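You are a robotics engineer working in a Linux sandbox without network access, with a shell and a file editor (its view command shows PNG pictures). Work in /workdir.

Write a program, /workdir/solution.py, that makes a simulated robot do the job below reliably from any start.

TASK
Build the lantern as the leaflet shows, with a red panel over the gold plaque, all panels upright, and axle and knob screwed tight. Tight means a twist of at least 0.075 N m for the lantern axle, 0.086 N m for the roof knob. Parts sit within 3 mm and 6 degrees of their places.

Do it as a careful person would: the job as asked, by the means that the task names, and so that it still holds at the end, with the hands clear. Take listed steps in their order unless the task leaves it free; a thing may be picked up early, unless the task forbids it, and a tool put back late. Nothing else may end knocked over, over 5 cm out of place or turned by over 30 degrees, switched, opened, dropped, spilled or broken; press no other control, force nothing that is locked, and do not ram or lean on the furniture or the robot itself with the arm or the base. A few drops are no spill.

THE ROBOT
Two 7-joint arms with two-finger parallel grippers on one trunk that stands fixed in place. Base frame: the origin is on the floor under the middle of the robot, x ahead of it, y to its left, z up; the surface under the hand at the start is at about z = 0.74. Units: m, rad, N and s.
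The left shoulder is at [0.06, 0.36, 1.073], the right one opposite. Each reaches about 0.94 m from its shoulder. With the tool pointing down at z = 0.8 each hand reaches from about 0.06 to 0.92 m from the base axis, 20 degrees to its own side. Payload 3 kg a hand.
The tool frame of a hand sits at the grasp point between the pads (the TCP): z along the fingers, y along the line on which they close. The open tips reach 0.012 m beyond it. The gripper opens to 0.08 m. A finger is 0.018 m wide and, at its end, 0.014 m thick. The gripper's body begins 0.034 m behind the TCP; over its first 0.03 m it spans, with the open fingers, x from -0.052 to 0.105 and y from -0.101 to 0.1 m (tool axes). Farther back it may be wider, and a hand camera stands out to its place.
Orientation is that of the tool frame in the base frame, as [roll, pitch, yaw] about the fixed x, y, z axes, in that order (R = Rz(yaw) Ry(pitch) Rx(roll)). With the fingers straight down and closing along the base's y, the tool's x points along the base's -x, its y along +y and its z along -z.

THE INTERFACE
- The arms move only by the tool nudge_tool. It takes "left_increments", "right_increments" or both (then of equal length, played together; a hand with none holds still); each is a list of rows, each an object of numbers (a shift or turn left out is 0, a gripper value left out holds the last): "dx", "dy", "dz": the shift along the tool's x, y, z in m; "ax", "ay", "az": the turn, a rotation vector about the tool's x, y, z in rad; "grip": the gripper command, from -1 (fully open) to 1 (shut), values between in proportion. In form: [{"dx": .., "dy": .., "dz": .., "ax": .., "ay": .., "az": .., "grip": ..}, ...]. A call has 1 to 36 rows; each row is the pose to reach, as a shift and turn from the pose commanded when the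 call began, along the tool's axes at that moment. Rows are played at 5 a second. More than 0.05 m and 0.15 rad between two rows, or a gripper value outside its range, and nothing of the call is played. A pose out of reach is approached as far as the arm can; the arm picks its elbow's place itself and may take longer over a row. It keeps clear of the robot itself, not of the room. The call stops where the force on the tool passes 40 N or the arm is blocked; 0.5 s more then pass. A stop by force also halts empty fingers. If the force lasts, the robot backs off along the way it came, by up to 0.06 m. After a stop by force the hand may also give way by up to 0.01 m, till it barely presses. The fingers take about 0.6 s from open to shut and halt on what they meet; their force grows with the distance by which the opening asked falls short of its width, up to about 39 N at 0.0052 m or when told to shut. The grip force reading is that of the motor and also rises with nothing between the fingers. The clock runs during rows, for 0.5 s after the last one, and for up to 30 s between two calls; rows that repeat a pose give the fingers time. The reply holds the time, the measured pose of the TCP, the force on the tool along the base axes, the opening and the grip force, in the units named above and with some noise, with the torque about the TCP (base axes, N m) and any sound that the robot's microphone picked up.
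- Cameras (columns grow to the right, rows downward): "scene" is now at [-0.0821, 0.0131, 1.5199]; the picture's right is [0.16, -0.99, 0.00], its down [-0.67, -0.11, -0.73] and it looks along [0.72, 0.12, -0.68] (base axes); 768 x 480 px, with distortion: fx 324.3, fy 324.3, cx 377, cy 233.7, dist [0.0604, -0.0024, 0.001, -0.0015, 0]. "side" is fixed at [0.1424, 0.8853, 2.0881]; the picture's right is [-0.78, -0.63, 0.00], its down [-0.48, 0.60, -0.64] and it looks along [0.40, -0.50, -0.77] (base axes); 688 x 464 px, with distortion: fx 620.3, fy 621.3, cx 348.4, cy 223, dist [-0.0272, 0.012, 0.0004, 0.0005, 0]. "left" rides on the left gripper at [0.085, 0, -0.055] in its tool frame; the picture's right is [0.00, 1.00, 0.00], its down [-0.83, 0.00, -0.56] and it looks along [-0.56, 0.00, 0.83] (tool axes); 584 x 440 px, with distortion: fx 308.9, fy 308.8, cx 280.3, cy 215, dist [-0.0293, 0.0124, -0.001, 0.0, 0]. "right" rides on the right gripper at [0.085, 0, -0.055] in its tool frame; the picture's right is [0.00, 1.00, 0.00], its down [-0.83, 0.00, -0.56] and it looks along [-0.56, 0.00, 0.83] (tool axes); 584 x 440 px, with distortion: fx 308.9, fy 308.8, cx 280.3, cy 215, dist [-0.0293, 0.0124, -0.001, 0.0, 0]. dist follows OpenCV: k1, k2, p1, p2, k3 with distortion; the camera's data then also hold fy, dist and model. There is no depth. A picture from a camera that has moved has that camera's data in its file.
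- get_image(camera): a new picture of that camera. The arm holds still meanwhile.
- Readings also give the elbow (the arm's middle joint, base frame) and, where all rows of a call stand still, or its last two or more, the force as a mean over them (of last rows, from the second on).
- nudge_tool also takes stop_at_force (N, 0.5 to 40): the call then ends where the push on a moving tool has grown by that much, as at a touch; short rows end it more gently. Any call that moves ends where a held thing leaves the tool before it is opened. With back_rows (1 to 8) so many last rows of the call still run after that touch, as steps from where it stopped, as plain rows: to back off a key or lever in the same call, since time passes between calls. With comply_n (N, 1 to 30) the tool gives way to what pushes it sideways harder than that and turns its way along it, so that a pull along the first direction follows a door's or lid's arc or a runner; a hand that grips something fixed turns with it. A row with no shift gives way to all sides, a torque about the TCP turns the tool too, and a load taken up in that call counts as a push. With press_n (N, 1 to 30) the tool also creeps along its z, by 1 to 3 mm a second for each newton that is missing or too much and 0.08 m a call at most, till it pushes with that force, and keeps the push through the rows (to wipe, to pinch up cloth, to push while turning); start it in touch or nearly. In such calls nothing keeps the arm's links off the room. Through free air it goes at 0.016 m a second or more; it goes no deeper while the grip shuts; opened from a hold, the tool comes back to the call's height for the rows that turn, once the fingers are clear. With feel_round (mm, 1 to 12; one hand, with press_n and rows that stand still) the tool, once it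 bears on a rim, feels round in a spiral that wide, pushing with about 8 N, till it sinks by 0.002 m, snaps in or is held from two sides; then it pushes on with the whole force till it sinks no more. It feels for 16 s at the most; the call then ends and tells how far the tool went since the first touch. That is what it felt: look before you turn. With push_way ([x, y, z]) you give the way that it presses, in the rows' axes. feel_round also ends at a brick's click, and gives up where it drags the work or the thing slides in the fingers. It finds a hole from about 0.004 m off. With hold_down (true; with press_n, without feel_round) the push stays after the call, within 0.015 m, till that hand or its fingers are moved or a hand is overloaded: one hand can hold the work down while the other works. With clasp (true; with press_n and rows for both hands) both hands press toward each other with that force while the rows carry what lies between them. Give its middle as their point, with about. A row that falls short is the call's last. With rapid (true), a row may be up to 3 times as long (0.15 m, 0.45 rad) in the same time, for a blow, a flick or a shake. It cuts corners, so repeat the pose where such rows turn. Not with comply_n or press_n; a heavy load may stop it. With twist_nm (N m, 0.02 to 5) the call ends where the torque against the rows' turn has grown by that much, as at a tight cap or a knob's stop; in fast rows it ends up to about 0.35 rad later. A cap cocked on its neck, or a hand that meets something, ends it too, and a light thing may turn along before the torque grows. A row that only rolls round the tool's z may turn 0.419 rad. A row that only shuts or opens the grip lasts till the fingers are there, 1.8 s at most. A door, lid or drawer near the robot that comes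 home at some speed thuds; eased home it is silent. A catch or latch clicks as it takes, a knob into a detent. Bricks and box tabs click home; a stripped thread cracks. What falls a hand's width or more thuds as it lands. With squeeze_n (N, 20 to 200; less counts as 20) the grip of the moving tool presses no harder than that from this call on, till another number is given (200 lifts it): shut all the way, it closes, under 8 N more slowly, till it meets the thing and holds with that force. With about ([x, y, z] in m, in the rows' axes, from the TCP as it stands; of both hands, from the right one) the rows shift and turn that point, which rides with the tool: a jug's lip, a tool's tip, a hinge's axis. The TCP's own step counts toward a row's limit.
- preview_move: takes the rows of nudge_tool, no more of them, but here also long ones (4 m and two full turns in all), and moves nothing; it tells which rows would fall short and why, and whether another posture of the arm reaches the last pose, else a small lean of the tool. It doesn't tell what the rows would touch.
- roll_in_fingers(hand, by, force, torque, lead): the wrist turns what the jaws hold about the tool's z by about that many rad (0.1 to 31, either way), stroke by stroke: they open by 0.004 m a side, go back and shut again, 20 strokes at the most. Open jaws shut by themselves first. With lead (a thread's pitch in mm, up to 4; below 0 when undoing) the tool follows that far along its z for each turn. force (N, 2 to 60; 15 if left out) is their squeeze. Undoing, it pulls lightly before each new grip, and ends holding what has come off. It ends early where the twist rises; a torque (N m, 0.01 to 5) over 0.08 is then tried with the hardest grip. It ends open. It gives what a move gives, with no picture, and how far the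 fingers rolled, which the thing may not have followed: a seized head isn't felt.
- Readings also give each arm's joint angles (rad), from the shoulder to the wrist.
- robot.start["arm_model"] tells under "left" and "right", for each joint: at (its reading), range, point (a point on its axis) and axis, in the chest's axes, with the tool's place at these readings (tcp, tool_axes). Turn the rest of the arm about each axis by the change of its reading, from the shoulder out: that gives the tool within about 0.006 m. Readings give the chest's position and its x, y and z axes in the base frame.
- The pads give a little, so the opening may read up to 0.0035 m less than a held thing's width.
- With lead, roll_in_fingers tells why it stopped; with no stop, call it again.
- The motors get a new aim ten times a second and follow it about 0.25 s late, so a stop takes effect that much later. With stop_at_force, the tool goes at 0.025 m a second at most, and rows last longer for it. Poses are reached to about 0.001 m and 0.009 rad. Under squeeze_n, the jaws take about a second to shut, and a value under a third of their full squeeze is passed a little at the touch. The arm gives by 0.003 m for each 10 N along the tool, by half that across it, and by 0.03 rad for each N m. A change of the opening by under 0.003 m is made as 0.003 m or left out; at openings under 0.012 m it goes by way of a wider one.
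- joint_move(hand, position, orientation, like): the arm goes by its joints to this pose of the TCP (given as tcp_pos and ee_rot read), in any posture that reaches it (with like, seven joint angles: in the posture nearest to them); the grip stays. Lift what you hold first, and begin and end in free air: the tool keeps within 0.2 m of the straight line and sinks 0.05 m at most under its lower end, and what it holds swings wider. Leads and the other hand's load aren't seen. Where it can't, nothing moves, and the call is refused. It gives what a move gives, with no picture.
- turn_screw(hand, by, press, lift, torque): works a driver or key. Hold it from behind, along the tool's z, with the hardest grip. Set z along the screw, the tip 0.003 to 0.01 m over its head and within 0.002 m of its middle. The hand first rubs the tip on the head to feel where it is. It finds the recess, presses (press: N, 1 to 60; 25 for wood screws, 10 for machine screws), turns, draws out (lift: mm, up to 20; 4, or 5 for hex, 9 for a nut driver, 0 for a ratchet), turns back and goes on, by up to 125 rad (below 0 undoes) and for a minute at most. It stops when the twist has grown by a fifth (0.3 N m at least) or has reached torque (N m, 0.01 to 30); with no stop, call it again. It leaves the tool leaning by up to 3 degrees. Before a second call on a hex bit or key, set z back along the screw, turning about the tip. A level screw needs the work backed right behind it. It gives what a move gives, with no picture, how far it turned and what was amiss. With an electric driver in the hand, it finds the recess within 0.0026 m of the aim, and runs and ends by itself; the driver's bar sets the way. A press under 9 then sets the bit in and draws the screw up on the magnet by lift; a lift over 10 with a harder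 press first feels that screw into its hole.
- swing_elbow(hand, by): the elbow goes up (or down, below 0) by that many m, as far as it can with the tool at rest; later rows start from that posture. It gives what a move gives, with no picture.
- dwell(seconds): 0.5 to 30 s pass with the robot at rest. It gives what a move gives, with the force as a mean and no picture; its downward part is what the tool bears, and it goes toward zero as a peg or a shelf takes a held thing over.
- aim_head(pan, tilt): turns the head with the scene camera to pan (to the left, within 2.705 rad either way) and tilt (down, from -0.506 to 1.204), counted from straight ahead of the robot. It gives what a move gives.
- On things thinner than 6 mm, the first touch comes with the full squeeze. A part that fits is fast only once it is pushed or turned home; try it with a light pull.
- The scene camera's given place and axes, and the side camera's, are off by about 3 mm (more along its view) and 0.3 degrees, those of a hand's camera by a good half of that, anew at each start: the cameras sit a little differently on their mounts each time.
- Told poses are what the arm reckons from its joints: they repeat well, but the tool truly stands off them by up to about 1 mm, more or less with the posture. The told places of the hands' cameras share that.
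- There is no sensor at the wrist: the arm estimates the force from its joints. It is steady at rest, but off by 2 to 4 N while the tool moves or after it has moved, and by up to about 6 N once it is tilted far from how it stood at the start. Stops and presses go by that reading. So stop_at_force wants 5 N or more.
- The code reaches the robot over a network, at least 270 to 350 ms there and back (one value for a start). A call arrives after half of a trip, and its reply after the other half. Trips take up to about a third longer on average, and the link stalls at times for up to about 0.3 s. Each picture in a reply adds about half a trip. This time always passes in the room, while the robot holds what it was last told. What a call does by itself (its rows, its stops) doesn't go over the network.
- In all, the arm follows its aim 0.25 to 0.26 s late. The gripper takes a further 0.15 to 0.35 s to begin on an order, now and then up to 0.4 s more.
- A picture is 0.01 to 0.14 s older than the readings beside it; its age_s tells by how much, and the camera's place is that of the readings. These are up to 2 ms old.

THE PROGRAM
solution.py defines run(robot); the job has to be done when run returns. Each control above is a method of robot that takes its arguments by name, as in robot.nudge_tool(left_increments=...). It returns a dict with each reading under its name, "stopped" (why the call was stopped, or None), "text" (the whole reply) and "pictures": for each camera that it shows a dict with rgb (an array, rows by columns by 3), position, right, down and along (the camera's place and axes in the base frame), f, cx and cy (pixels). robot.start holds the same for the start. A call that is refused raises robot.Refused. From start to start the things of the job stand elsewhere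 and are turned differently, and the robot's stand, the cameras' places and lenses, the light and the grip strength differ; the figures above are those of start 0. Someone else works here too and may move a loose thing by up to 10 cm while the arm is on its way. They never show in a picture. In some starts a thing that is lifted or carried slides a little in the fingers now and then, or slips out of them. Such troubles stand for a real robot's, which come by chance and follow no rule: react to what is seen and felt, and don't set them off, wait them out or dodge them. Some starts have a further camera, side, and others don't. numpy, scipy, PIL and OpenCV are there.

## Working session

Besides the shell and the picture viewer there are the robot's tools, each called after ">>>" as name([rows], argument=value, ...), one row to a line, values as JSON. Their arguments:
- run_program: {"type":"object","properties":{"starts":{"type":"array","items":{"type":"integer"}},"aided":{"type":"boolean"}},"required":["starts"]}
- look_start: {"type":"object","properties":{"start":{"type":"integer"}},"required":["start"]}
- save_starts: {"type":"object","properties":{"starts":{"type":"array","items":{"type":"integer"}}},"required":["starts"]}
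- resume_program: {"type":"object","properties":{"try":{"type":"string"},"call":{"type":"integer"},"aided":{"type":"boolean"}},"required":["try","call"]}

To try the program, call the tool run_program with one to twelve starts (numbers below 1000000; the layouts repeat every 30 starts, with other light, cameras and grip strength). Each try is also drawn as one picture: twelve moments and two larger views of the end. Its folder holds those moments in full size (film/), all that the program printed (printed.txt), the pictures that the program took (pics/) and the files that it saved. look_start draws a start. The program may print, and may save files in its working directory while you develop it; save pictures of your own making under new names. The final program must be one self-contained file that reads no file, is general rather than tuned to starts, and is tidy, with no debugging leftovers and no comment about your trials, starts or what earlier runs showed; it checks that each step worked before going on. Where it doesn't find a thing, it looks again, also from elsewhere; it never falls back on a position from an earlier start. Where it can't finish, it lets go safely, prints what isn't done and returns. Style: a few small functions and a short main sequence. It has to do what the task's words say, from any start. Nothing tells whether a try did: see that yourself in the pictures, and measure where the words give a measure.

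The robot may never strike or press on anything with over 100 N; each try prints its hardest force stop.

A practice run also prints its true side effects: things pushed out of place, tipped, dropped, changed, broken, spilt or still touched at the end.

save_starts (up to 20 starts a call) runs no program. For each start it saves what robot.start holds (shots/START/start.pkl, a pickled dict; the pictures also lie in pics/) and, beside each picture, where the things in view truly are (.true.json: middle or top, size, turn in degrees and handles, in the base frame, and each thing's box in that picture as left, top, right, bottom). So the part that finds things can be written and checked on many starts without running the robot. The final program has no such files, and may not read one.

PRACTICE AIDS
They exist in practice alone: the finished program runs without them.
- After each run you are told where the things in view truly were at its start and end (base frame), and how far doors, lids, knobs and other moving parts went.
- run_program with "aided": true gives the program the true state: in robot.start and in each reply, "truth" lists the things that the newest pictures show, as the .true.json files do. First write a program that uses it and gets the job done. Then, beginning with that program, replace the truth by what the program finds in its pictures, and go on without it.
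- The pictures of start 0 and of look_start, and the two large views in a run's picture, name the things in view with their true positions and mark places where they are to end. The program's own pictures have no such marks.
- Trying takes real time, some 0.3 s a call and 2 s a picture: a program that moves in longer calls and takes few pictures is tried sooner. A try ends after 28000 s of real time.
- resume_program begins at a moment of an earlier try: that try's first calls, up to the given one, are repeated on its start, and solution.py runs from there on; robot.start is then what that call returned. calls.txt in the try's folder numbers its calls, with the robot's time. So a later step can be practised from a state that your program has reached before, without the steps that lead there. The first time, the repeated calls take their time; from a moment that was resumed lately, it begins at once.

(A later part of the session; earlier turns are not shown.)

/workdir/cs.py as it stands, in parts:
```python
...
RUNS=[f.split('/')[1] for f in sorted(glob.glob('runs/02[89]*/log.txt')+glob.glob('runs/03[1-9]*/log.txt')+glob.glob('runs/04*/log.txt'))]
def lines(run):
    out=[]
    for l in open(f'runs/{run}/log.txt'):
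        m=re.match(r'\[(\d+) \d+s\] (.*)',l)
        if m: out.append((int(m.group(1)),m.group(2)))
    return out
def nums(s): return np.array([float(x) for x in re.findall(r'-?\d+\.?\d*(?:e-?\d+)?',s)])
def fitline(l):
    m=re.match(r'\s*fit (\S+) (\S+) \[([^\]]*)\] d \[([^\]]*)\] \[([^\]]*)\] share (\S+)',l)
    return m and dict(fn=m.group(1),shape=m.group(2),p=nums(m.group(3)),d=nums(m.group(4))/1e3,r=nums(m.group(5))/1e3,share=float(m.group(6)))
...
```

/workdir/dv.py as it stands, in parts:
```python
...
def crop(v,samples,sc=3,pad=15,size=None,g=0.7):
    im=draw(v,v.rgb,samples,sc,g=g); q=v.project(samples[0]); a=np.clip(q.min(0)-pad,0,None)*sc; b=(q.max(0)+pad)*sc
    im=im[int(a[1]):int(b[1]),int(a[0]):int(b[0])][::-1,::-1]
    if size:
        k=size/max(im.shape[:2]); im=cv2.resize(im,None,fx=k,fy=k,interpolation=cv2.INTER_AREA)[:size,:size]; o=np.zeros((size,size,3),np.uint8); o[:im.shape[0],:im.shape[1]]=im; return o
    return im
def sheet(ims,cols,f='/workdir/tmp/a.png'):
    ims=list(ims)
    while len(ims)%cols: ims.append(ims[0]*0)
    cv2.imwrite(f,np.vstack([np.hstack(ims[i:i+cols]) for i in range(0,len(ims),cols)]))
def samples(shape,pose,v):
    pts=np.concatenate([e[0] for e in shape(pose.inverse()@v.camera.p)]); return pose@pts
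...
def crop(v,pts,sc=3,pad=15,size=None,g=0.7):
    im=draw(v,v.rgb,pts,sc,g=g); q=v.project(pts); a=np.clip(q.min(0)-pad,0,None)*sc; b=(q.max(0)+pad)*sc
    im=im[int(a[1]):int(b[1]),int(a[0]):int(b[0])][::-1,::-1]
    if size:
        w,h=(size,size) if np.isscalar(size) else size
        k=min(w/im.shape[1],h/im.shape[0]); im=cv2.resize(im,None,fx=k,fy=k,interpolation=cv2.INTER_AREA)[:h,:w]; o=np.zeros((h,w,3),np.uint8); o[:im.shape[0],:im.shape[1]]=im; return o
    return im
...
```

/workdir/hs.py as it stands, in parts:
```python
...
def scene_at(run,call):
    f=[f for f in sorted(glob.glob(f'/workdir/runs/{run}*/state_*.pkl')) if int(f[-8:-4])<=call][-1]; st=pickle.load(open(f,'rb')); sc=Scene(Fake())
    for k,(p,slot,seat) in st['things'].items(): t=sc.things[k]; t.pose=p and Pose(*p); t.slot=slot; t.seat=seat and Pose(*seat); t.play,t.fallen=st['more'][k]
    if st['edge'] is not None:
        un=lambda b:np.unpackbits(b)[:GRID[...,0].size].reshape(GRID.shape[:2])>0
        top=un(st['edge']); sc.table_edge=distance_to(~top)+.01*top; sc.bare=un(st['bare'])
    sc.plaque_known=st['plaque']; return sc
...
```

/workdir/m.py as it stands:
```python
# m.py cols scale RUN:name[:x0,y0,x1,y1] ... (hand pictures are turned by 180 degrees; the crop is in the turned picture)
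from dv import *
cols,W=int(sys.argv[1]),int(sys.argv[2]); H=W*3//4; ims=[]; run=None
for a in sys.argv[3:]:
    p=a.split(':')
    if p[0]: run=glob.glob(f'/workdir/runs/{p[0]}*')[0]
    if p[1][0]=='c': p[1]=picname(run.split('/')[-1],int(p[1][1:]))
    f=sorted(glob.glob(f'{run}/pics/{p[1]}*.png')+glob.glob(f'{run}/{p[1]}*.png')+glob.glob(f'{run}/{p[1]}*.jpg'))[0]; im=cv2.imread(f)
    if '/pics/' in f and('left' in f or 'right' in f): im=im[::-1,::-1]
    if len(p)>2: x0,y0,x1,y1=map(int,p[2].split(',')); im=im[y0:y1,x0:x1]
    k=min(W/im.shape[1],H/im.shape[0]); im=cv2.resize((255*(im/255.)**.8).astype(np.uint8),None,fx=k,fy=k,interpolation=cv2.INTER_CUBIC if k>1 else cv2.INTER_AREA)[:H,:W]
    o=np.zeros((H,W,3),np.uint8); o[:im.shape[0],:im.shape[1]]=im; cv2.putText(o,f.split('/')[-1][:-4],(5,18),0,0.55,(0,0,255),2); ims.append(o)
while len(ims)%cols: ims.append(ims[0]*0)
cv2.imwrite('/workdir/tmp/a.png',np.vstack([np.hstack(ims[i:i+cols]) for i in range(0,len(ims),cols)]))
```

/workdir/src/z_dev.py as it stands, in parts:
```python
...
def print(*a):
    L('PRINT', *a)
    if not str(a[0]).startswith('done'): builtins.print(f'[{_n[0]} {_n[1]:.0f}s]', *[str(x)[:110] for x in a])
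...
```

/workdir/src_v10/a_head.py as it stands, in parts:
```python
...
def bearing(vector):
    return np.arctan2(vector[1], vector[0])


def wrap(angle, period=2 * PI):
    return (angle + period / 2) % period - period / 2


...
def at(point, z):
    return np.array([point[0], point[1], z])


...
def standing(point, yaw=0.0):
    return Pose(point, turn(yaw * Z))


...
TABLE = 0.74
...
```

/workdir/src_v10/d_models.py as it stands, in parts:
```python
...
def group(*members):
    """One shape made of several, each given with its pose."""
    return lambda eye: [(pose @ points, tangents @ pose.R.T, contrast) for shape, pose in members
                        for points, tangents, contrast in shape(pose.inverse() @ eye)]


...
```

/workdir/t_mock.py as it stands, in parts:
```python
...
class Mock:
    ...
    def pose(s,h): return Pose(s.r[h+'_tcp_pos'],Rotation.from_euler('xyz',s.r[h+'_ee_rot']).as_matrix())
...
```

```bash
cd /workdir && cat > t41.py <<'EOF'
from cs import *
for run in RUNS:
    L=lines(run); cur=None; held=lant=None; last=None; st=None
    for i,(c,l) in enumerate(L):
        if l.startswith('> take'): cur=l[7:] if 'post' in l else None; st=None
        if not cur: continue
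        f=fitline(l)
        if f and f['fn']=='see_held' and not (held and held[0]==c): held=(c,f)
        if f and f['fn']=='see_lantern': lant=(c,f); st=None
        m=re.match(r'nudge . \d+ (\{.*\})?\s*\[([^\]]*)\] F \[([^\]]*)\]',l)
        if m:
            p=nums(m.group(2)); o=m.group(1) or ''
            if "'stop_at_force': 8" in o or 'feel' in o:
                if st is None: st=last; tag=''
                tag+='f' if 'feel' in o else 'T' if 'changed by' in l else '.'
                nx=L[i+1][1]
                if not("'stop_at_force': 8" in nx or 'feel' in nx):
                    v=VC(run,held[0]); R=v.tool.R; d=(p-st)@R*1e3; F=nums(m.group(3))@R
                    print(run[9:].ljust(4),cur[:8],'c%d'%held[0],tag.ljust(4),'z%.4f'%p[2],'d',d[:2].round(1),'F',F[:2].round(1),'held',(held[1]['d']@R*1e3).round(1),(held[1]['r']@R*1e3).round(),held[1]['share'],'lant',(lant[1]['d']@R*1e3).round(1)[:2],round(lant[1]['r'][2]*1e3),lant[1]['share'],'gap',((held[1]['p']-lant[1]['p'])[:2]@(held[1]['p']-lant[1]['p'])[:2])**.5*1e3//.1/10, 'side %.1f'%wrap(bearing(held[1]['p']-lant[1]['p'])-bearing(R[:,0])))
            last=p
EOF
python t41.py | sed -e 's/  */ /g; s/\[ /\[/g; s/ \]/\]/g; s/0\.\([0-9]\)/.\1/g'
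```

```text
76 post 1 l c121 . z.8766 d [-.5 .6] F [2.9 -1.1] held [1. -.7 -.2] [3. 5. 1.] .61 lant [-0. -.6] 2 .74 gap 85.2 side -.5
76 post 2 l c134 . z.8773 d [.4 .6] F [.9 .2] held [.3 .2 -.3] [0. 2. 3.] .63 lant [0. .2] 1 .58 gap 85.8 side .5
76 post 3 l c148 . z.8768 d [0. .6] F [1. -1.9] held [.3 .3 0.] [-1. 4. 2.] .82 lant [.3 -.5] 1 .4 gap 85.0 side 2.6
76 post 4 l c160 . z.8774 d [.2 -.6] F [1.8 -.8] held [0. -.1 .1] [3. 1. -1.] .79 lant [-.9 -.8] 1 .39 gap 84.2 side 2.6
76 post 5 l c174 . z.8771 d [.1 -.3] F [-0. .4] held [.1 -0. .1] [2. 1. 1.] .8 lant [-.7 -.7] 3 .41 gap 85.9 side 2.6
76 post 6 l c186 . z.8764 d [0. -.8] F [-.2 -.9] held [1.4 -.4 0.] [2. 7. 1.] .58 lant [1.2 -1.1] -6 .41 gap 85.0 side -.5
79 post 3 l c290 T. z.8774 d [.1 -.4] F [.9 -.5] held [.7 .5 0.] [-3. 4. 10.] .64 lant [-.4 .3] -2 .69 gap 87.3 side .5
79 post 2 l c304 . z.8769 d [.2 -.6] F [1.5 1.3] held [.3 .2 .1] [-0. 3. 4.] .63 lant [.7 .8] 1 .55 gap 86.2 side .5
79 post 1 l c317 T. z.8772 d [-0. 0.] F [-.1 0.] held [.3 .4 -.1] [-2. 1. 3.] .78 lant [-1.7 -.3] 2 .37 gap 84.4 side 2.6
79 post 6 l c331 . z.8773 d [-.1 .1] F [1.1 -.4] held [.4 .4 -.2] [-2. 3. 2.] .81 lant [.2 1.2] -1 .38 gap 84.6 side 2.6
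79 post 5 l c344 T. z.8772 d [.1 -.1] F [-.2 -0.] held [-.2 -.2 -.1] [-1. -2. 3.] .84 lant [-0. .3] -3 .48 gap 85.6 side -2.6
79 post 4 l c359 TTf z.8743 d [.7 .9] F [1.3 2.5] held [.9 -.1 -.1] [-1. 3. 2.] .55 lant [-.8 -.5] 0 .36 gap 87.3 side -.5
90 post 1 l c163 . z.8769 d [-.2 -.3] F [.2 -.1] held [.3 -.3 -.2] [0. 1. 3.] .58 lant [-.6 .1] 5 .79 gap 86.1 side -.5
90 post 2 l c176 . z.8770 d [-.1 .2] F [1.4 .5] held [.2 0. .2] [1. 2. -1.] .59 lant [-.1 .1] -3 .52 gap 85.4 side .5
90 post 3 l c189 . z.8773 d [.7 .4] F [.9 -.1] held [.5 -.5 -.2] [3. 2. -1.] .8 lant [-.2 -.6] -4 .35 gap 86.3 side 2.6
90 post 4 l c203 T. z.8771 d [-.1 0.] F [-.4 -.9] held [-.1 .3 -.9] [-1. 1. -2.] .8 lant [-.4 .2] 7 .32 gap 85.3 side 2.6
90 post 5 l c216 . z.8766 d [.3 -.3] F [.6 .5] held [.3 -.3 -1.1] [0. 1. 8.] .8 lant [0. .3] -4 .48 gap 82.9 side -2.6
90 post 6 l c230 . z.8771 d [-.1 .4] F [-0. -.4] held [.2 -.2 -.2] [-0. 0. 2.] .56 lant [.2 -.6] -3 .37 gap 85.6 side -.5
106 post 1 l c112 Tf z.8768 d [3.4 -1.1] F [-1.4 -.9] held [1.1 0. -.3] [0. 2. -0.] .75 lant [-.9 -.4] 1 .38 gap 83.3 side 2.6
106 post 2 l c126 TTf z.8776 d [-.1 .5] F [.7 -.9] held [.9 -.2 -.3] [3. 2. -1.] .83 lant [-.1 .8] 5 .31 gap 84.7 side 2.6
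106 post 3 l c141 Tf z.8773 d [1.8 1.] F [-.1 -.5] held [.9 -.2 -.2] [0. 1. 1.] .82 lant [-.3 .4] -3 .49 gap 84.1 side -2.6
106 post 4 l c154 . z.8774 d [.2 .2] F [1.2 -.8] held [.2 -.3 .1] [1. 0. -4.] .52 lant [.4 -2.3] 8 .55 gap 85.9 side -.5
106 post 5 l c166 . z.8770 d [-0. .1] F [2.1 -.8] held [.5 -.2 -.2] [-1. 1. 0.] .62 lant [-.7 .8] 3 .53 gap 85.6 side -.5
106 post 6 l c179 TTf z.8777 d [-.2 -.3] F [3.1 -.8] held [0. 0. 0.] [1. -1. -2.] .64 lant [-.8 .6] -10 .37 gap 86.4 side .5
109 post 3 l c138 . z.8766 d [-.4 -.1] F [.4 -1.] held [-.1 .3 .2] [-3. 0. 4.] .57 lant [-.1 -.2] 5 .77 gap 85.2 side -.5
109 post 2 l c153 . z.8770 d [-.4 .5] F [.6 -.6] held [.2 .5 .1] [-2. 2. -4.] .53 lant [-.2 -.1] -2 .54 gap 86.0 side .5
109 post 1 l c169 . z.8768 d [.8 0.] F [1.4 -1.1] held [-.1 -.3 0.] [3. 1. 2.] .77 lant [0. -.2] -1 .31 gap 87.4 side 2.6
109 post 6 l c184 . z.8760 d [.1 0.] F [1.9 1.1] held [.1 .5 .2] [-2. 1. -4.] .77 lant [-.2 .4] 2 .34 gap 83.7 side 2.6
109 post 5 l c196 . z.8766 d [-.1 .6] F [-.3 1.] held [-.2 -.1 .2] [-1. -1. -1.] .81 lant [.8 -0.] -4 .47 gap 86.1 side -2.6
109 post 4 l c210 TTf z.8770 d [-.3 1.3] F [-.2 .3] held [.2 -.2 -0.] [0. 0. 3.] .52 lant [-1.1 -.3] 0 .36 gap 85.9 side -.5
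120 post 1 l c115 . z.8771 d [-.4 -.1] F [1.2 .5] held [.7 -.5 -.1] [3. 3. -1.] .63 lant [-.3 .1] 1 .69 gap 86.2 side -.5
120 post 2 l c128 . z.8771 d [0. .2] F [.8 -.2] held [.1 .2 .1] [1. 0. -0.] .62 lant [.2 .2] 4 .55 gap 84.6 side .5
120 post 3 l c142 . z.8773 d [-.2 .6] F [.9 -.5] held [0. -0. .1] [2. -1. -0.] .85 lant [.8 -.9] -3 .34 gap 86.2 side 2.6
120 post 4 l c155 T. z.8768 d [.4 .1] F [1.4 .3] held [-0. .1 .2] [1. 0. -0.] .78 lant [-1. -.5] 2 .35 gap 84.2 side 2.6
120 post 5 l c169 . z.8775 d [.2 .4] F [-1. .3] held [-.2 .1 .2] [1. -0. 4.] .83 lant [-1. -.6] 1 .37 gap 84.0 side 2.6
120 post 6 l c183 . z.8776 d [.3 .4] F [.4 -.4] held [.4 -.6 -.4] [4. 3. -9.] .57 lant [1.5 -2.] -8 .35 gap 85.6 side -.6
132 post 2 l c149 T. z.8774 d [-0. -.3] F [-.1 -3.1] held [.5 .4 0.] [-1. 1. 2.] .84 lant [-.4 .7] -5 .37 gap 85.5 side 2.6
132 post 3 l c164 . z.8767 d [.1 -.4] F [.7 -1.2] held [1. -.4 -.3] [2. 4. -4.] .85 lant [.2 .7] -1 .37 gap 84.0 side -2.6
132 post 4 l c176 TTfTfTfTfTf z.8787 d [-.2 -1.3] F [-1.1 -3.1] held [.5 -.5 -0.] [2. 1. 4.] .57 lant [-.4 -.7] 4 .73 gap 85.9 side -.5
132 post 5 l c238 . z.8770 d [-0. .2] F [-.9 .2] held [-.1 -0. .1] [-0. 1. 16.] .71 lant [1.1 .9] 4 .75 gap 83.9 side -.5
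132 post 6 l c250 . z.8771 d [-.1 .1] F [1. -1.3] held [.4 -.2 .1] [0. 2. -0.] .62 lant [-.3 -.3] 0 .76 gap 84.9 side -.5
132 post 1 l c263 T. z.8769 d [.1 -.1] F [-.6 -.2] held [.1 -0. -0.] [1. -0. -2.] .6 lant [-.8 -.1] -1 .55 gap 86.5 side .5
139 post 2 l c196 TTf z.8770 d [2.1 2.1] F [-.1 -1.5] held [.3 -0. -0.] [2. 1. -9.] .61 lant [-.5 .1] -8 .73 gap 86.4 side .5
139 post 1 l c211 T. z.8774 d [.6 -.3] F [2.6 -2.6] held [.2 .3 -.1] [-1. 1. -1.] .56 lant [-1.4 1.] -3 .55 gap 87.3 side .5
139 post 6 l c225 T. z.8773 d [.1 .6] F [.7 -2.] held [.2 .2 -0.] [0. 1. -7.] .69 lant [-.3 -.9] 4 .32 gap 83.8 side 2.6
139 post 5 l c239 TTf z.8767 d [-2.3 3.9] F [1.3 -.9] held [.3 .1 -.1] [1. 2. -0.] .77 lant [-.7 .1] 4 .32 gap 83.6 side 2.6
139 post 3 r c304 . z.8760 d [.2 0.] F [.9 .1] held [2. -.3 -.2] [-0. 8. 7.] .85 lant [-.7 -.2] -3 .47 gap 83.2 side -2.6
139 post 4 l c318 . z.8776 d [-.8 .1] F [-.3 -.5] held [.2 -.1 -.6] [-1. 1. 4.] .56 lant [.7 -.6] -2 .38 gap 85.8 side -.5
150 post 1 l c224 TTf z.8772 d [2. 2.5] F [.6 0.] held [.7 -.3 0.] [1. 4. 4.] .61 lant [-.1 0.] 5 .84 gap 84.9 side -.5
150 post 2 l c239 . z.8771 d [-0. .2] F [.7 -.3] held [.1 0. .1] [0. 1. -2.] .6 lant [-.3 1.8] -19 .59 gap 85.8 side .5
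150 post 3 l c253 . z.8766 d [.2 .6] F [-1.5 .9] held [.1 .1 0.] [1. 1. 1.] .8 lant [-.5 .1] -1 .33 gap 85.8 side 2.6
150 post 4 l c266 TTf z.8764 d [.2 3.5] F [-1. .7] held [-0. .1 .1] [1. 0. -6.] .77 lant [-.1 .3] 6 .32 gap 86.3 side 2.6
150 post 5 l c282 . z.8767 d [.2 -.2] F [1.2 .2] held [-.1 .1 .1] [1. 1. -2.] .82 lant [-.3 1.5] 2 .32 gap 85.8 side 2.6
150 post 6 l c294 TTf z.8770 d [1.1 3.1] F [-.2 .5] held [.4 -.3 -.2] [1. 1. 3.] .57 lant [-.8 -.9] -3 .36 gap 85.8 side -.5
162 post 2 l c404 TTf z.8882 d [-.9 .8] F [-.9 -2.2] held [.1 -.1 -.1] [1. 1. -0.] .78 lant [-.6 .5] 4 .46 gap 87.7 side 2.6
162 post 2 l c412 . z.8743 d [.1 -.4] F [.2 0.] held [.4 -1.3 -2.7] [8. 2. -15.] .73 lant [-.4 -.1] -2 .39 gap 87.3 side 2.6
162 post 3 l c441 TTf z.8876 d [-.7 -1.] F [.5 -.9] held [.1 0. -0.] [-0. 0. -2.] .82 lant [.1 .3] 7 .27 gap 85.1 side 2.6
162 post 3 l c450 . z.8735 d [.5 .3] F [-1.2 -.3] held [.6 -.1 -.1] [1. 3. 1.] .77 lant [.3 -1.6] -1 .32 gap 84.0 side 2.6
162 post 4 l c464 TTf z.8878 d [-.4 1.3] F [.4 -.3] held [0. -.1 .3] [-0. 1. -2.] .59 lant [-.2 -.4] 2 .67 gap 85.4 side -.5
162 post 4 l c472 TTf z.8848 d [.5 .8] F [.3 .9] held [-.6 .4 -2.7] [-2. -0. 9.] .56 lant [.2 -.1] 0 .69 gap 83.2 side -.5
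162 post 4 l c478 TTf z.8818 d [-.7 .8] F [0. -.1] held [-.8 -.7 -2.9] [4. -2. -7.] .5 lant [-.2 -0.] 1 .7 gap 83.4 side -.5
162 post 4 l c486 TTf z.8790 d [-.1 .5] F [-.2 -.5] held [-.5 -.4 -2.8] [3. -0. 1.] .55 lant [.1 0.] -2 .74 gap 84.5 side -.5
162 post 4 l c492 TTf z.8763 d [-.7 .2] F [2.4 -.7] held [0. -.4 -2.9] [4. 3. 4.] .55 lant [-.4 .4] -1 .71 gap 83.8 side -.5
162 post 4 l c511 TTf z.8735 d [-.2 .7] F [-0. -.8] held [-.4 -.1 -.2] [0. -1. 4.] .44 lant [-1. 1.4] 4 .66 gap 86.4 side -.5
162 post 4 l c518 TTf z.8710 d [.1 .1] F [-.6 -1.7] held [-.4 -.2 -.3] [2. -1. -1.] .44 lant [-.1 -0.] 3 .68 gap 83.8 side -.5
162 post 4 l c524 TTf z.8568 d [1.2 2.7] F [-2. 1.1] held [-.3 -.1 -0.] [1. -0. 4.] .47 lant [.1 0.] -1 .67 gap 84.9 side -.5
162 post 5 l c540 . z.8765 d [-.3 .8] F [-.9 -.6] held [.3 -.2 0.] [0. 1. 3.] .55 lant [-.8 1.3] -4 .67 gap 85.4 side -.5
162 post 6 l c553 . z.8770 d [.2 .2] F [.1 .3] held [.1 -.1 .1] [1. -0. -7.] .61 lant [.5 -.3] -4 .53 gap 85.0 side .5
162 post 1 l c567 . z.8767 d [-.1 -.1] F [.5 .1] held [.5 0. 0.] [1. 2. -0.] .53 lant [.2 .2] 0 .46 gap 87.2 side .5
183 post 3 l c116 . z.8772 d [-0. -0.] F [1.1 1.7] held [.3 0. -0.] [1. 2. -2.] .61 lant [1.9 -.3] -6 .85 gap 83.8 side .5
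183 post 2 l c129 . z.8774 d [-.1 -.3] F [-1.7 2.] held [.6 .1 -.1] [1. 5. 4.] .57 lant [-.5 -.1] 7 .59 gap 85.8 side .5
183 post 1 l c142 . z.8764 d [-.6 -.3] F [1.6 .7] held [.5 .2 -.1] [0. 2. 2.] .76 lant [-.4 .1] -1 .35 gap 83.0 side 2.6
183 post 6 l c156 . z.8769 d [-.1 .1] F [-.4 1.1] held [.2 .2 -.1] [0. 3. 1.] .81 lant [-.1 0.] 0 .38 gap 84.7 side 2.6
183 post 5 l c168 . z.8771 d [.4 -.4] F [-.5 -1.] held [.6 -.3 -.1] [0. 4. 6.] .85 lant [.4 .7] -2 .54 gap 84.6 side -2.6
183 post 4 l c182 . z.8773 d [0. .1] F [1.5 .7] held [.2 -.2 -.1] [-0. 1. 2.] .55 lant [-0. -.7] 0 .42 gap 85.8 side -.5
185 post 2 l c225 . z.8773 d [-.2 1.4] F [.1 -1.1] held [1.4 -.2 -.5] [0. 5. 10.] .61 lant [0. -.5] 2 .84 gap 86.5 side -.5
185 post 3 l c238 . z.8773 d [0. .3] F [.8 -1.6] held [.2 0. -0.] [1. 3. -2.] .6 lant [-.4 .3] -4 .58 gap 86.2 side .5
185 post 4 l c253 T. z.8764 d [.3 -.3] F [-1.1 -1.2] held [.1 .4 .1] [-1. 2. 3.] .8 lant [.4 -.1] -4 .33 gap 86.0 side 2.6
185 post 5 l c269 . z.8772 d [-.4 -.8] F [-.5 -.5] held [.3 .2 .1] [-0. 2. 1.] .81 lant [0. .1] 3 .39 gap 85.7 side 2.6
185 post 6 l c284 . z.8768 d [.2 .1] F [1.4 -.2] held [-0. .4 -0.] [-1. 1. 1.] .81 lant [-.2 .3] 2 .38 gap 85.6 side 2.6
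185 post 1 l c300 TTf z.8893 d [-1.6 -.1] F [.1 1.1] held [.3 -.2 -0.] [1. 2. 3.] .69 lant [.8 -.6] 0 .39 gap 85.1 side -.5
185 post 1 l c308 TTf z.8878 d [-.2 1.6] F [-.7 -2.8] held [.2 -.4 -1.3] [3. 3. -0.] .65 lant [-.1 .2] 0 .39 gap 82.9 side -.5
185 post 1 l c315 TTf z.8869 d [0. 1.3] F [0. -2.1] held [0. -.3 -1.5] [2. -1. 3.] .58 lant [0. -.2] -1 .39 gap 84.7 side -.5
185 post 1 l c321 TTf z.8853 d [-.1 1.] F [-.1 -.9] held [.8 .1 -1.4] [0. 6. 6.] .69 lant [.6 -0.] 0 .4 gap 84.3 side -.5
185 post 1 l c329 TTf z.8839 d [-.4 .9] F [-1.3 -2.5] held [.8 -.5 -1.5] [2. 5. 1.] .65 lant [-.2 .1] 0 .4 gap 84.6 side -.5
185 post 1 l c346 . z.8700 d [1. 0.] F [1.2 -1.] held [.4 .6 -1.2] [-4. 5. 0.] .85 lant [-.6 -.1] -2 .31 gap 84.8 side -2.6
189 post 3 l c156 T. z.8769 d [-.3 0.] F [-.7 1.2] held [1. .1 -.2] [-1. 4. -0.] .84 lant [-1. -.6] 5 .48 gap 84.2 side -2.6
189 post 2 l c169 . z.8772 d [-.1 .1] F [.6 2.4] held [.8 -.3 -.4] [0. 1. 2.] .59 lant [.4 -2.3] -1 .68 gap 86.1 side -.5
189 post 1 l c183 . z.8769 d [.3 -.2] F [-1. 1.1] held [.7 -.5 -.1] [2. 3. -3.] .68 lant [-1.4 1.3] 4 .74 gap 85.0 side -.5
189 post 6 l c198 TTf z.8763 d [2.2 -2.4] F [1.7 .4] held [1. .5 .3] [-1. 4. -0.] .83 lant [-1.2 -2.6] -5 .35 gap 82.9 side 2.6
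189 post 5 l c215 . z.8771 d [.7 .1] F [.6 1.2] held [-.1 -.1 .2] [2. 0. -3.] .77 lant [-.2 -.6] -16 .39 gap 86.1 side 2.6
189 post 4 l c229 TTf z.8887 d [-.6 .4] F [-.4 .1] held [.3 -.5 -.2] [2. 1. 1.] .77 lant [-.2 -.1] -3 .32 gap 84.1 side -2.6
189 post 4 l c236 . z.8747 d [.1 .3] F [1.6 2.6] held [.4 -1.2 -2.2] [8. 5. -2.] .77 lant [.8 .4] -1 .31 gap 84.7 side -2.6
194 post 1 l c127 . z.8772 d [-.5 -0.] F [-.3 1.] held [.5 -.1 -.1] [-0. 1. 1.] .59 lant [.9 .3] 3 .89 gap 85.2 side -.5
194 post 2 l c140 . z.8768 d [-.4 0.] F [-.8 .6] held [.3 .1 -.1] [1. 2. -2.] .62 lant [.1 -.2] -1 .58 gap 84.3 side .5
194 post 3 l c155 . z.8767 d [-.1 .6] F [1.7 -.5] held [.8 -.1 -.1] [1. 4. -3.] .8 lant [-.2 -.1] -2 .35 gap 84.2 side 2.6
194 post 4 l c168 T. z.8769 d [.2 -.1] F [1.1 .9] held [.1 -0. .1] [1. 0. -3.] .81 lant [-.3 -.1] 2 .36 gap 84.8 side 2.6
194 post 5 l c183 TTf z.8769 d [.8 -2.8] F [.7 1.9] held [.2 .2 .1] [-1. 2. -1.] .81 lant [-.8 -.1] 0 .35 gap 84.2 side 2.6
194 post 6 l c200 TTf z.8907 d [-1.3 1.] F [2.5 -.2] held [.3 0. -0.] [-1. 2. -0.] .58 lant [.4 -.5] -2 .41 gap 84.7 side -.5
194 post 6 l c207 TTf z.8901 d [-.8 .5] F [2.7 -2.4] held [.6 -.2 -.5] [1. 5. 4.] .58 lant [.1 .2] -1 .41 gap 84.1 side -.5
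194 post 6 l c213 TTf z.8898 d [-1.9 .1] F [2.9 .4] held [.2 -.1 -.4] [1. 2. -0.] .58 lant [.2 .2] 0 .42 gap 84.5 side -.5
194 post 6 l c221 TTf z.8894 d [-.9 .4] F [1.8 2.] held [.4 -.1 -.5] [1. 2. -1.] .58 lant [-.2 -.2] 0 .42 gap 84.2 side -.5
194 post 6 l c229 TTf z.8889 d [-.8 .9] F [1.6 -1.9] held [.7 0. -.5] [-0. 4. 1.] .56 lant [.4 .2] -1 .44 gap 85.5 side -.5
194 post 6 l c246 . z.8750 d [-.7 .3] F [.2 1.4] held [-1.1 .2 -.1] [-1. -4. 7.] .82 lant [-.9 .5] -3 .34 gap 85.1 side -2.7
```

```bash
cd /workdir && W=200 ./l 033_start194 189 253 'fit|PRINT|>|plan|feel|sf|search' | grep -v 'fit st \(roof\|block\|comb\)' | head -70; python m.py 3 520 033_start194:c200:130,0,480,440 :c207:130,0,480,440 :c246:130,0,480,440 033_start185:c300:130,0,480,440 032_start162:c464:130,0,480,440 029_start132:c176:130,0,480,440
```

```text
[191 581s] fit height_over_seat post [.7154 -.0034 .7499] d [-.4 -.6 -.1] [1 -1 1] share .79
[191 581s] fit height_over_seat post [.715 -.0036 .7507] d [-.7 -.8 -7.3] [2 -2 1] share .78
[191 581s] fit height_over_seat post [.715 -.0036 .763] d [-.7 -.8 -3] [1 -2 4] share .57
[191 581s] fit height_over_seat post [.7155 -.0033 .7744] d [-.2 -.6 -.6] [0 -1 3] share .51
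[191 581s] fit height_over_seat post [.7152 -.0035 .7839] d [-.5 -.7 -.1] [1 -1 4] share .47
[191 581s] PRINT done: post in socket 5
[191 581s] plan post 6 left [0 0 .127] .0235 twists -.79 -1.09 stretch .497 .588 cost .2 .6 lean .00 [.6706 .0696 .75] .0s
[191 581s] > take post 6 left
[193 586s] fit st post [.6316 .482 .7481] d [0 -.6 .1] [0 -1 -17] share .80
[193 586s] fit st post [.6315 .482 .748] d [0 -.6 0] [0 0 -14] share .81
[195 590s] fit st post [.6313 .4824 .7482] d [-.3 .4 .2] [0 0 -2] share .82
[195 590s] fit st post [.6312 .4825 .7483] d [-.3 .4 .2] [0 0 -2] share .82
[198 601s] fit see_held post [.6708 .0714 .773] d [-.2 .9 .2] [5 0 0] share .58
[198 601s] fit see_held post [.6708 .072 .773] d [-.2 1.4 .3] [9 0 0] share .58
[198 601s] fit see_lantern base [.6259 .0002 .7401] d [-4.6 5.9 .1] [0 0 -5] share .42
[200 603s] fit see_held post [.6658 .0751 .7741] d [0 .3 0] [2 -1 0] share .58
[200 603s] fit see_held post [.6658 .0759 .7742] d [0 1.1 .1] [6 -1 2] share .57
[200 603s] fit see_lantern base [.6254 .0006 .7401] d [-.5 .4 .1] [0 0 -2] share .41
[205 626s] nudge l 1 {press_n: 10 feel_round: 4} [.6673 .0734 .8907] F [-.2 2.5 7.5] o .0236 37.0 q [.2 .6 .2 1.7 -.2 .8 -1] the left tool went since the first touch: [.0001 -.0008 -.0004]
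[207 628s] fit see_held post [.6659 .0746 .7693] d [-.2 .6 .5] [5 1 -4] share .58
[207 628s] fit see_held post [.6659 .0756 .7692] d [-.2 1.7 .5] [13 1 -3] share .57
[207 628s] fit see_lantern base [.6256 .0007 .7401] d [.2 .1 .1] [0 0 -1] share .41
[211 650s] nudge l 1 {press_n: 10 feel_round: 4} [.6674 .0737 .8901] F [-2.5 2.7 6.8] o .0236 37.0 q [.2 .6 .2 1.7 -.2 .9 -1] the left tool went since the first touch: [.0006 -.0003 -.0003]
[213 651s] fit see_held post [.6662 .0752 .77] d [-.1 .2 .4] [2 1 0] share .58
[213 651s] fit see_held post [.6662 .0764 .7701] d [-.1 1.4 .5] [10 1 2] share .58
[213 651s] fit see_lantern base [.6259 .0009 .7402] d [.2 .2 .2] [0 0 0] share .42
[219 676s] nudge l 1 {press_n: 10 feel_round: 4} [.6684 .0735 .8898] F [.3 3.0 6.8] o .0236 36.8 q [.2 .6 .2 1.7 -.2 .8 -1] the left tool went since the first touch: [-.0002 -.0011 -.0004]
[221 677s] fit see_held post [.6656 .0748 .7696] d [-.1 .4 .5] [2 1 1] share .58
[221 677s] fit see_held post [.6654 .0774 .7697] d [-.3 3 .6] [21 2 2] share .58
[221 677s] fit see_lantern base [.6256 .0007 .7401] d [-.2 -.2 .1] [0 0 0] share .42
[227 702s] nudge l 1 {press_n: 10 feel_round: 4} [.6669 .0754 .8894] F [1.9 1.9 6.0] o .0236 37.0 q [.2 .6 .2 1.7 -.2 .8 -1] the left tool went since the first touch: [-.0002 -.0003 -.0004]
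[229 703s] fit see_held post [.6649 .0771 .7701] d [0 .7 .5] [4 0 -1] share .56
[229 703s] fit see_held post [.6648 .0785 .7701] d [-.1 2.1 .5] [15 1 1] share .57
[229 703s] fit see_lantern base [.6258 .001 .7401] d [.2 .4 .1] [0 0 -1] share .44
[233 725s] nudge l 1 {press_n: 10 feel_round: 4} [.6667 .0729 .8889] F [-2.0 1.6 6.9] o .0236 36.8 q [.2 .6 .3 1.7 -.2 .8 -1] the left tool went since the first touch: [.0006 -.0003 -.0003]
[234 726s] PRINT trouble: the post 6 doesnt go in
[234 726s] > recover
[238 734s] > survey
[243 744s] search [] [.628 -.006 .74] yaw 2.12 score .90
[243 744s] fit st <lambda> [.6297 -.0071 .7391] d [1.7 -1.1 -.9] [0 2 3] share .72
[243 744s] fit st <lambda> [.6297 -.007 .7391] d [3.9 -8 -.9] [0 2 3] share .72
[243 744s] search [roof] [.808 .302 .74] yaw .87 score .82
[243 744s] search [block] [.592 .378 .74] yaw 3.05 score .88
[243 744s] search [] [.676 -.27 .74] yaw -1.22 score .64
[243 744s] search [leaflet] [.996 -.234 .74] yaw .00 score .88
[243 744s] search [knob] [.556 .658 .74] yaw .00 score .88
[246 760s] fit see_held post [.672 .0681 .7747] d [.8 .7 .1] [3 -3 -7] share .82
[246 760s] fit see_held post [.6723 .0683 .7746] d [1.2 .8 0] [4 -5 -11] share .83
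[246 760s] fit see_lantern base [.6302 -.0061 .74] d [.5 .9 0] [0 0 -3] share .34
[251 766s] fit height_over_seat post [.6712 .0689 .7504] d [.5 -.1 .4] [1 1 -1] share .78
[251 766s] fit height_over_seat post [.671 .0687 .751] d [.2 -.2 -7] [1 0 1] share .76
[251 766s] fit height_over_seat post [.671 .0687 .7625] d [.2 -.2 -3.5] [1 1 -3] share .57
[251 766s] fit height_over_seat post [.6711 .0687 .7751] d [.3 -.3 .1] [1 1 -2] share .51
[251 766s] fit height_over_seat post [.6711 .0687 .7841] d [.3 -.3 .1] [1 0 -1] share .50
[251 766s] PRINT done: post in socket 6
[251 766s] plan red panel 1 right [0 0 .113] .005 twists 1.65 .42 stretch .473 .553 cost 1.0 2.5 lean .00 [.5652 .0291 .8095] .0s
[251 766s] > take red panel 1 right
```

View /workdir/tmp/a.png

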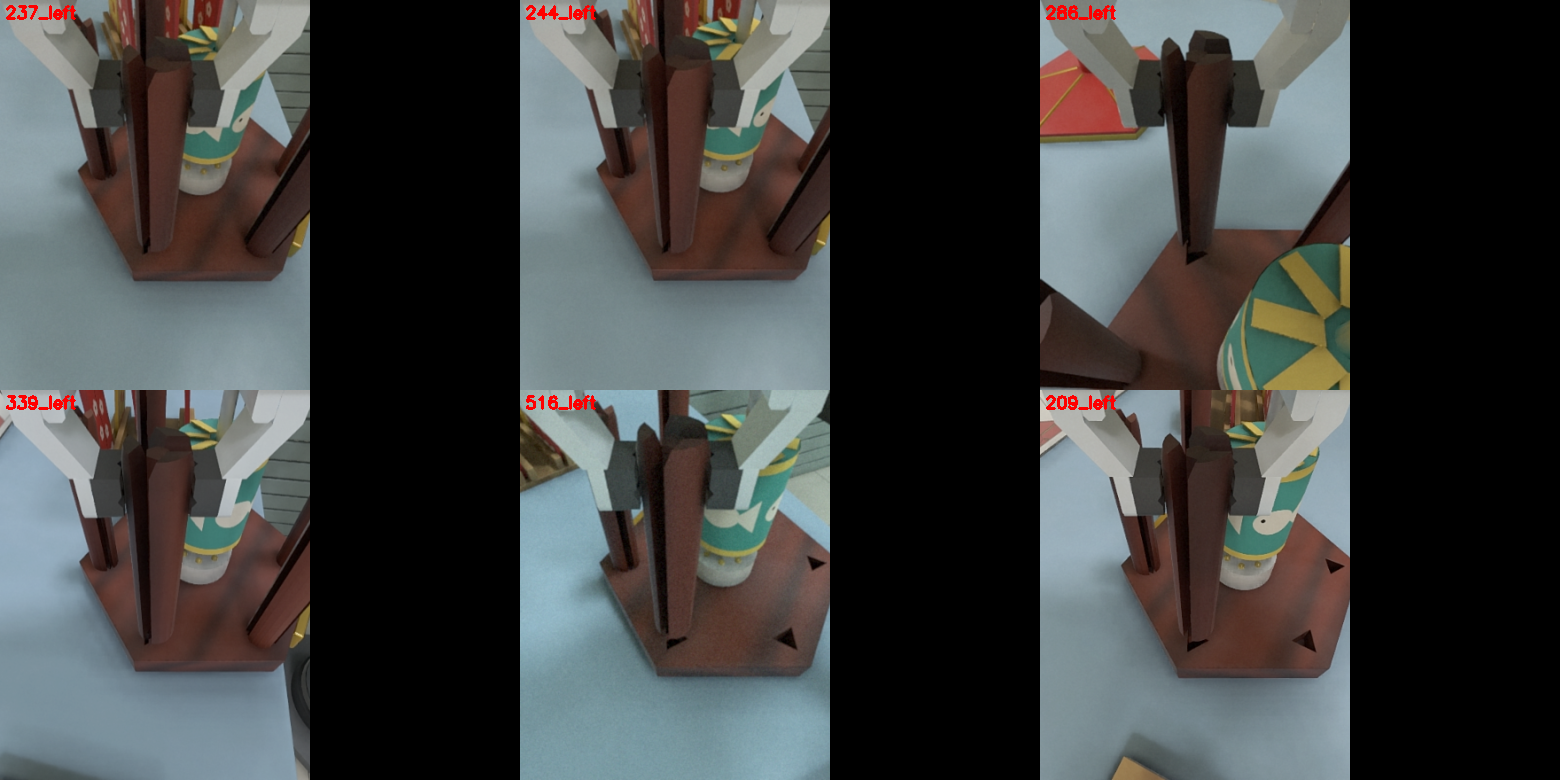

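```bash
cd /workdir && W=180 ./l 029_start132 165 200 'fit|PRINT|>|plan|feel|sf' | grep -v 'height_over' | head -24; W=180 ./l 032_start162 455 535 'fit|PRINT|>|plan|MISS' | grep -v 'height_over\|st \(roof\|comb\|block\)' | head -24
cat > t42.py <<'EOF'
from cs import *
ims=[]
for run,c in (('032_start162',464),('029_start132',176),('029_start132',238),('033_start194',140)):
    sc=scene_at(run,c); v=VC(run,c); L=[fitline(l) for k,l in lines(run) if k==c and fitline(l)]
    b=[f for f in L if f['fn']=='see_lantern'][0]; B=standing(at(b['p'],TABLE),sc.base.pose.yaw+b['r'][2])
    pts=samples(base_shape,B,v); ims.append(crop(v,pts,4,8,(780,640)))
sheet(ims,2)
EOF
python t42.py
```

```text
[169 496s] PRINT done: post in socket 2
[169 496s] plan post 4 left [0 0 .127] .0235 twists -.44 -.79 stretch .502 .555 cost .4 .3 lean .00 [.6422 .088 .75] .0s
[169 496s] > take post 4 left
[171 500s] fit st post [.6414 .2649 .748] d [0 2 0] [-1 0 -2] share .82
[171 500s] fit st post [.6414 .265 .748] d [0 2 0] [0 0 -2] share .82
[173 504s] fit st post [.641 .2652 .7482] d [-.4 .2 .2] [-1 1 -6] share .82
[173 504s] fit st post [.6408 .2652 .7483] d [-.7 .3 .3] [-1 1 -7] share .83
[176 512s] fit see_held post [.6405 .0882 .7746] d [-.6 .3 0] [0 2 -4] share .57
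[176 512s] fit see_held post [.6404 .0885 .7747] d [-.7 .6 .1] [0 3 -3] share .56
[176 512s] fit see_lantern base [.6265 .0034 .7401] d [-.5 -.6 .1] [0 0 4] share .73
[182 537s] nudge l 1 {press_n: 10 feel_round: 4} [.643 .0854 .8885] F [-2.4 -.9 8.9] o .0237 25.2 q [.2 .5 .2 1.9 -.2 .8 -.7] the left tool went since the first touch: [.0 .0001 -.
[184 556s] nudge l 1 {press_n: 10 feel_round: 4} [.6427 .0854 .8859] F [.6 -.7 7.9] o .0237 24.8 q [.2 .5 .2 1.9 -.2 .8 -.7] the left tool went since the first touch: [.0002 -.0002
[186 575s] nudge l 1 {press_n: 10 feel_round: 4} [.6413 .0854 .8834] F [-1.6 -1.5 9.6] o .0237 24.7 q [.2 .5 .2 1.9 -.1 .8 -.7] the left tool went since the first touch: [.0 .0004 
[188 594s] nudge l 1 {press_n: 10 feel_round: 4} [.6414 .0854 .881] F [.2 -1.7 7.5] o .0237 24.8 q [.2 .5 .2 1.9 -.2 .8 -.7] the left tool went since the first touch: [-.0005 -.000
[190 612s] nudge l 1 {press_n: 10 feel_round: 4} [.6409 .0851 .8787] F [-2.5 -2.0 7.8] o .0237 24.9 q [.2 .5 .2 1.9 -.2 .8 -.7] the left tool went since the first touch: [-.0003 .0
[197 623s] PRINT trouble: the post 4 isnt seen in its place
[197 623s] > recover
[457 1430s] PRINT done: post in socket 2
[457 1430s] plan post 4 left [0 0 .127] .0235 twists -2.53 -1.54 stretch .502 .611 cost .9 .4 lean .00 [.6837 .0453 .75] .0s
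[457 1430s] > take post 4 left
[459 1437s] fit st post [.6424 .2651 .7482] d [.5 .6 .2] [1 0 -22] share .84
[459 1437s] fit st post [.6424 .2651 .7482] d [.6 .6 .2] [1 0 -22] share .84
[461 1440s] fit st post [.6428 .2655 .7487] d [.4 .4 .5] [2 1 14] share .86
[461 1440s] fit st post [.6427 .2654 .7486] d [.3 .3 .5] [1 0 13] share .86
[464 1449s] fit see_held post [.6838 .0449 .7742] d [-.1 .1 -.3] [1 -1 2] share .59
[464 1449s] fit see_held post [.6839 .0449 .7741] d [-.1 .2 -.5] [4 -2 1] share .61
[464 1449s] fit see_lantern base [.6134 -.0036 .7401] d [-.4 0 .1] [0 0 2] share .67
[472 1474s] fit see_held post [.6823 .0433 .772] d [.1 -.7 2.7] [-1 -2 -9] share .56
[472 1474s] fit see_held post [.682 .0427 .7724] d [-.2 -1.3 3.1] [-9 2 -15] share .58
[472 1474s] fit see_lantern base [.6134 -.0035 .7402] d [0 .2 .2] [0 0 0] share .69
[478 1498s] fit see_held post [.6812 .0449 .7714] d [-.9 -.4 2.9] [0 4 7] share .50
[478 1498s] fit see_held post [.6803 .0432 .7719] d [-1.8 -2.1 3.4] [-16 12 3] share .54
[478 1498s] fit see_lantern base [.6133 -.0036 .7401] d [-.1 -.2 .1] [0 0 1] share .70
[486 1524s] fit see_held post [.6822 .0456 .7722] d [-.6 -.3 2.8] [1 3 -1] share .55
[486 1524s] fit see_held post [.6812 .0436 .7728] d [-1.6 -2.2 3.4] [-19 12 -13] share .59
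[486 1524s] fit see_lantern base [.6134 -.0035 .7402] d [.1 .1 .2] [0 0 -2] share .74
[492 1548s] fit see_held post [.6814 .0454 .7729] d [-.4 .2 2.9] [4 2 -4] share .55
[492 1548s] fit see_held post [.6814 .0453 .7732] d [-.5 .2 3.2] [-1 4 -6] share .54
[492 1548s] fit see_lantern base [.6136 -.004 .7402] d [.2 -.5 .2] [0 0 -1] share .71
[499 1573s] PRINT trouble: the post 4 doesnt go in
[499 1573s] > recover
```

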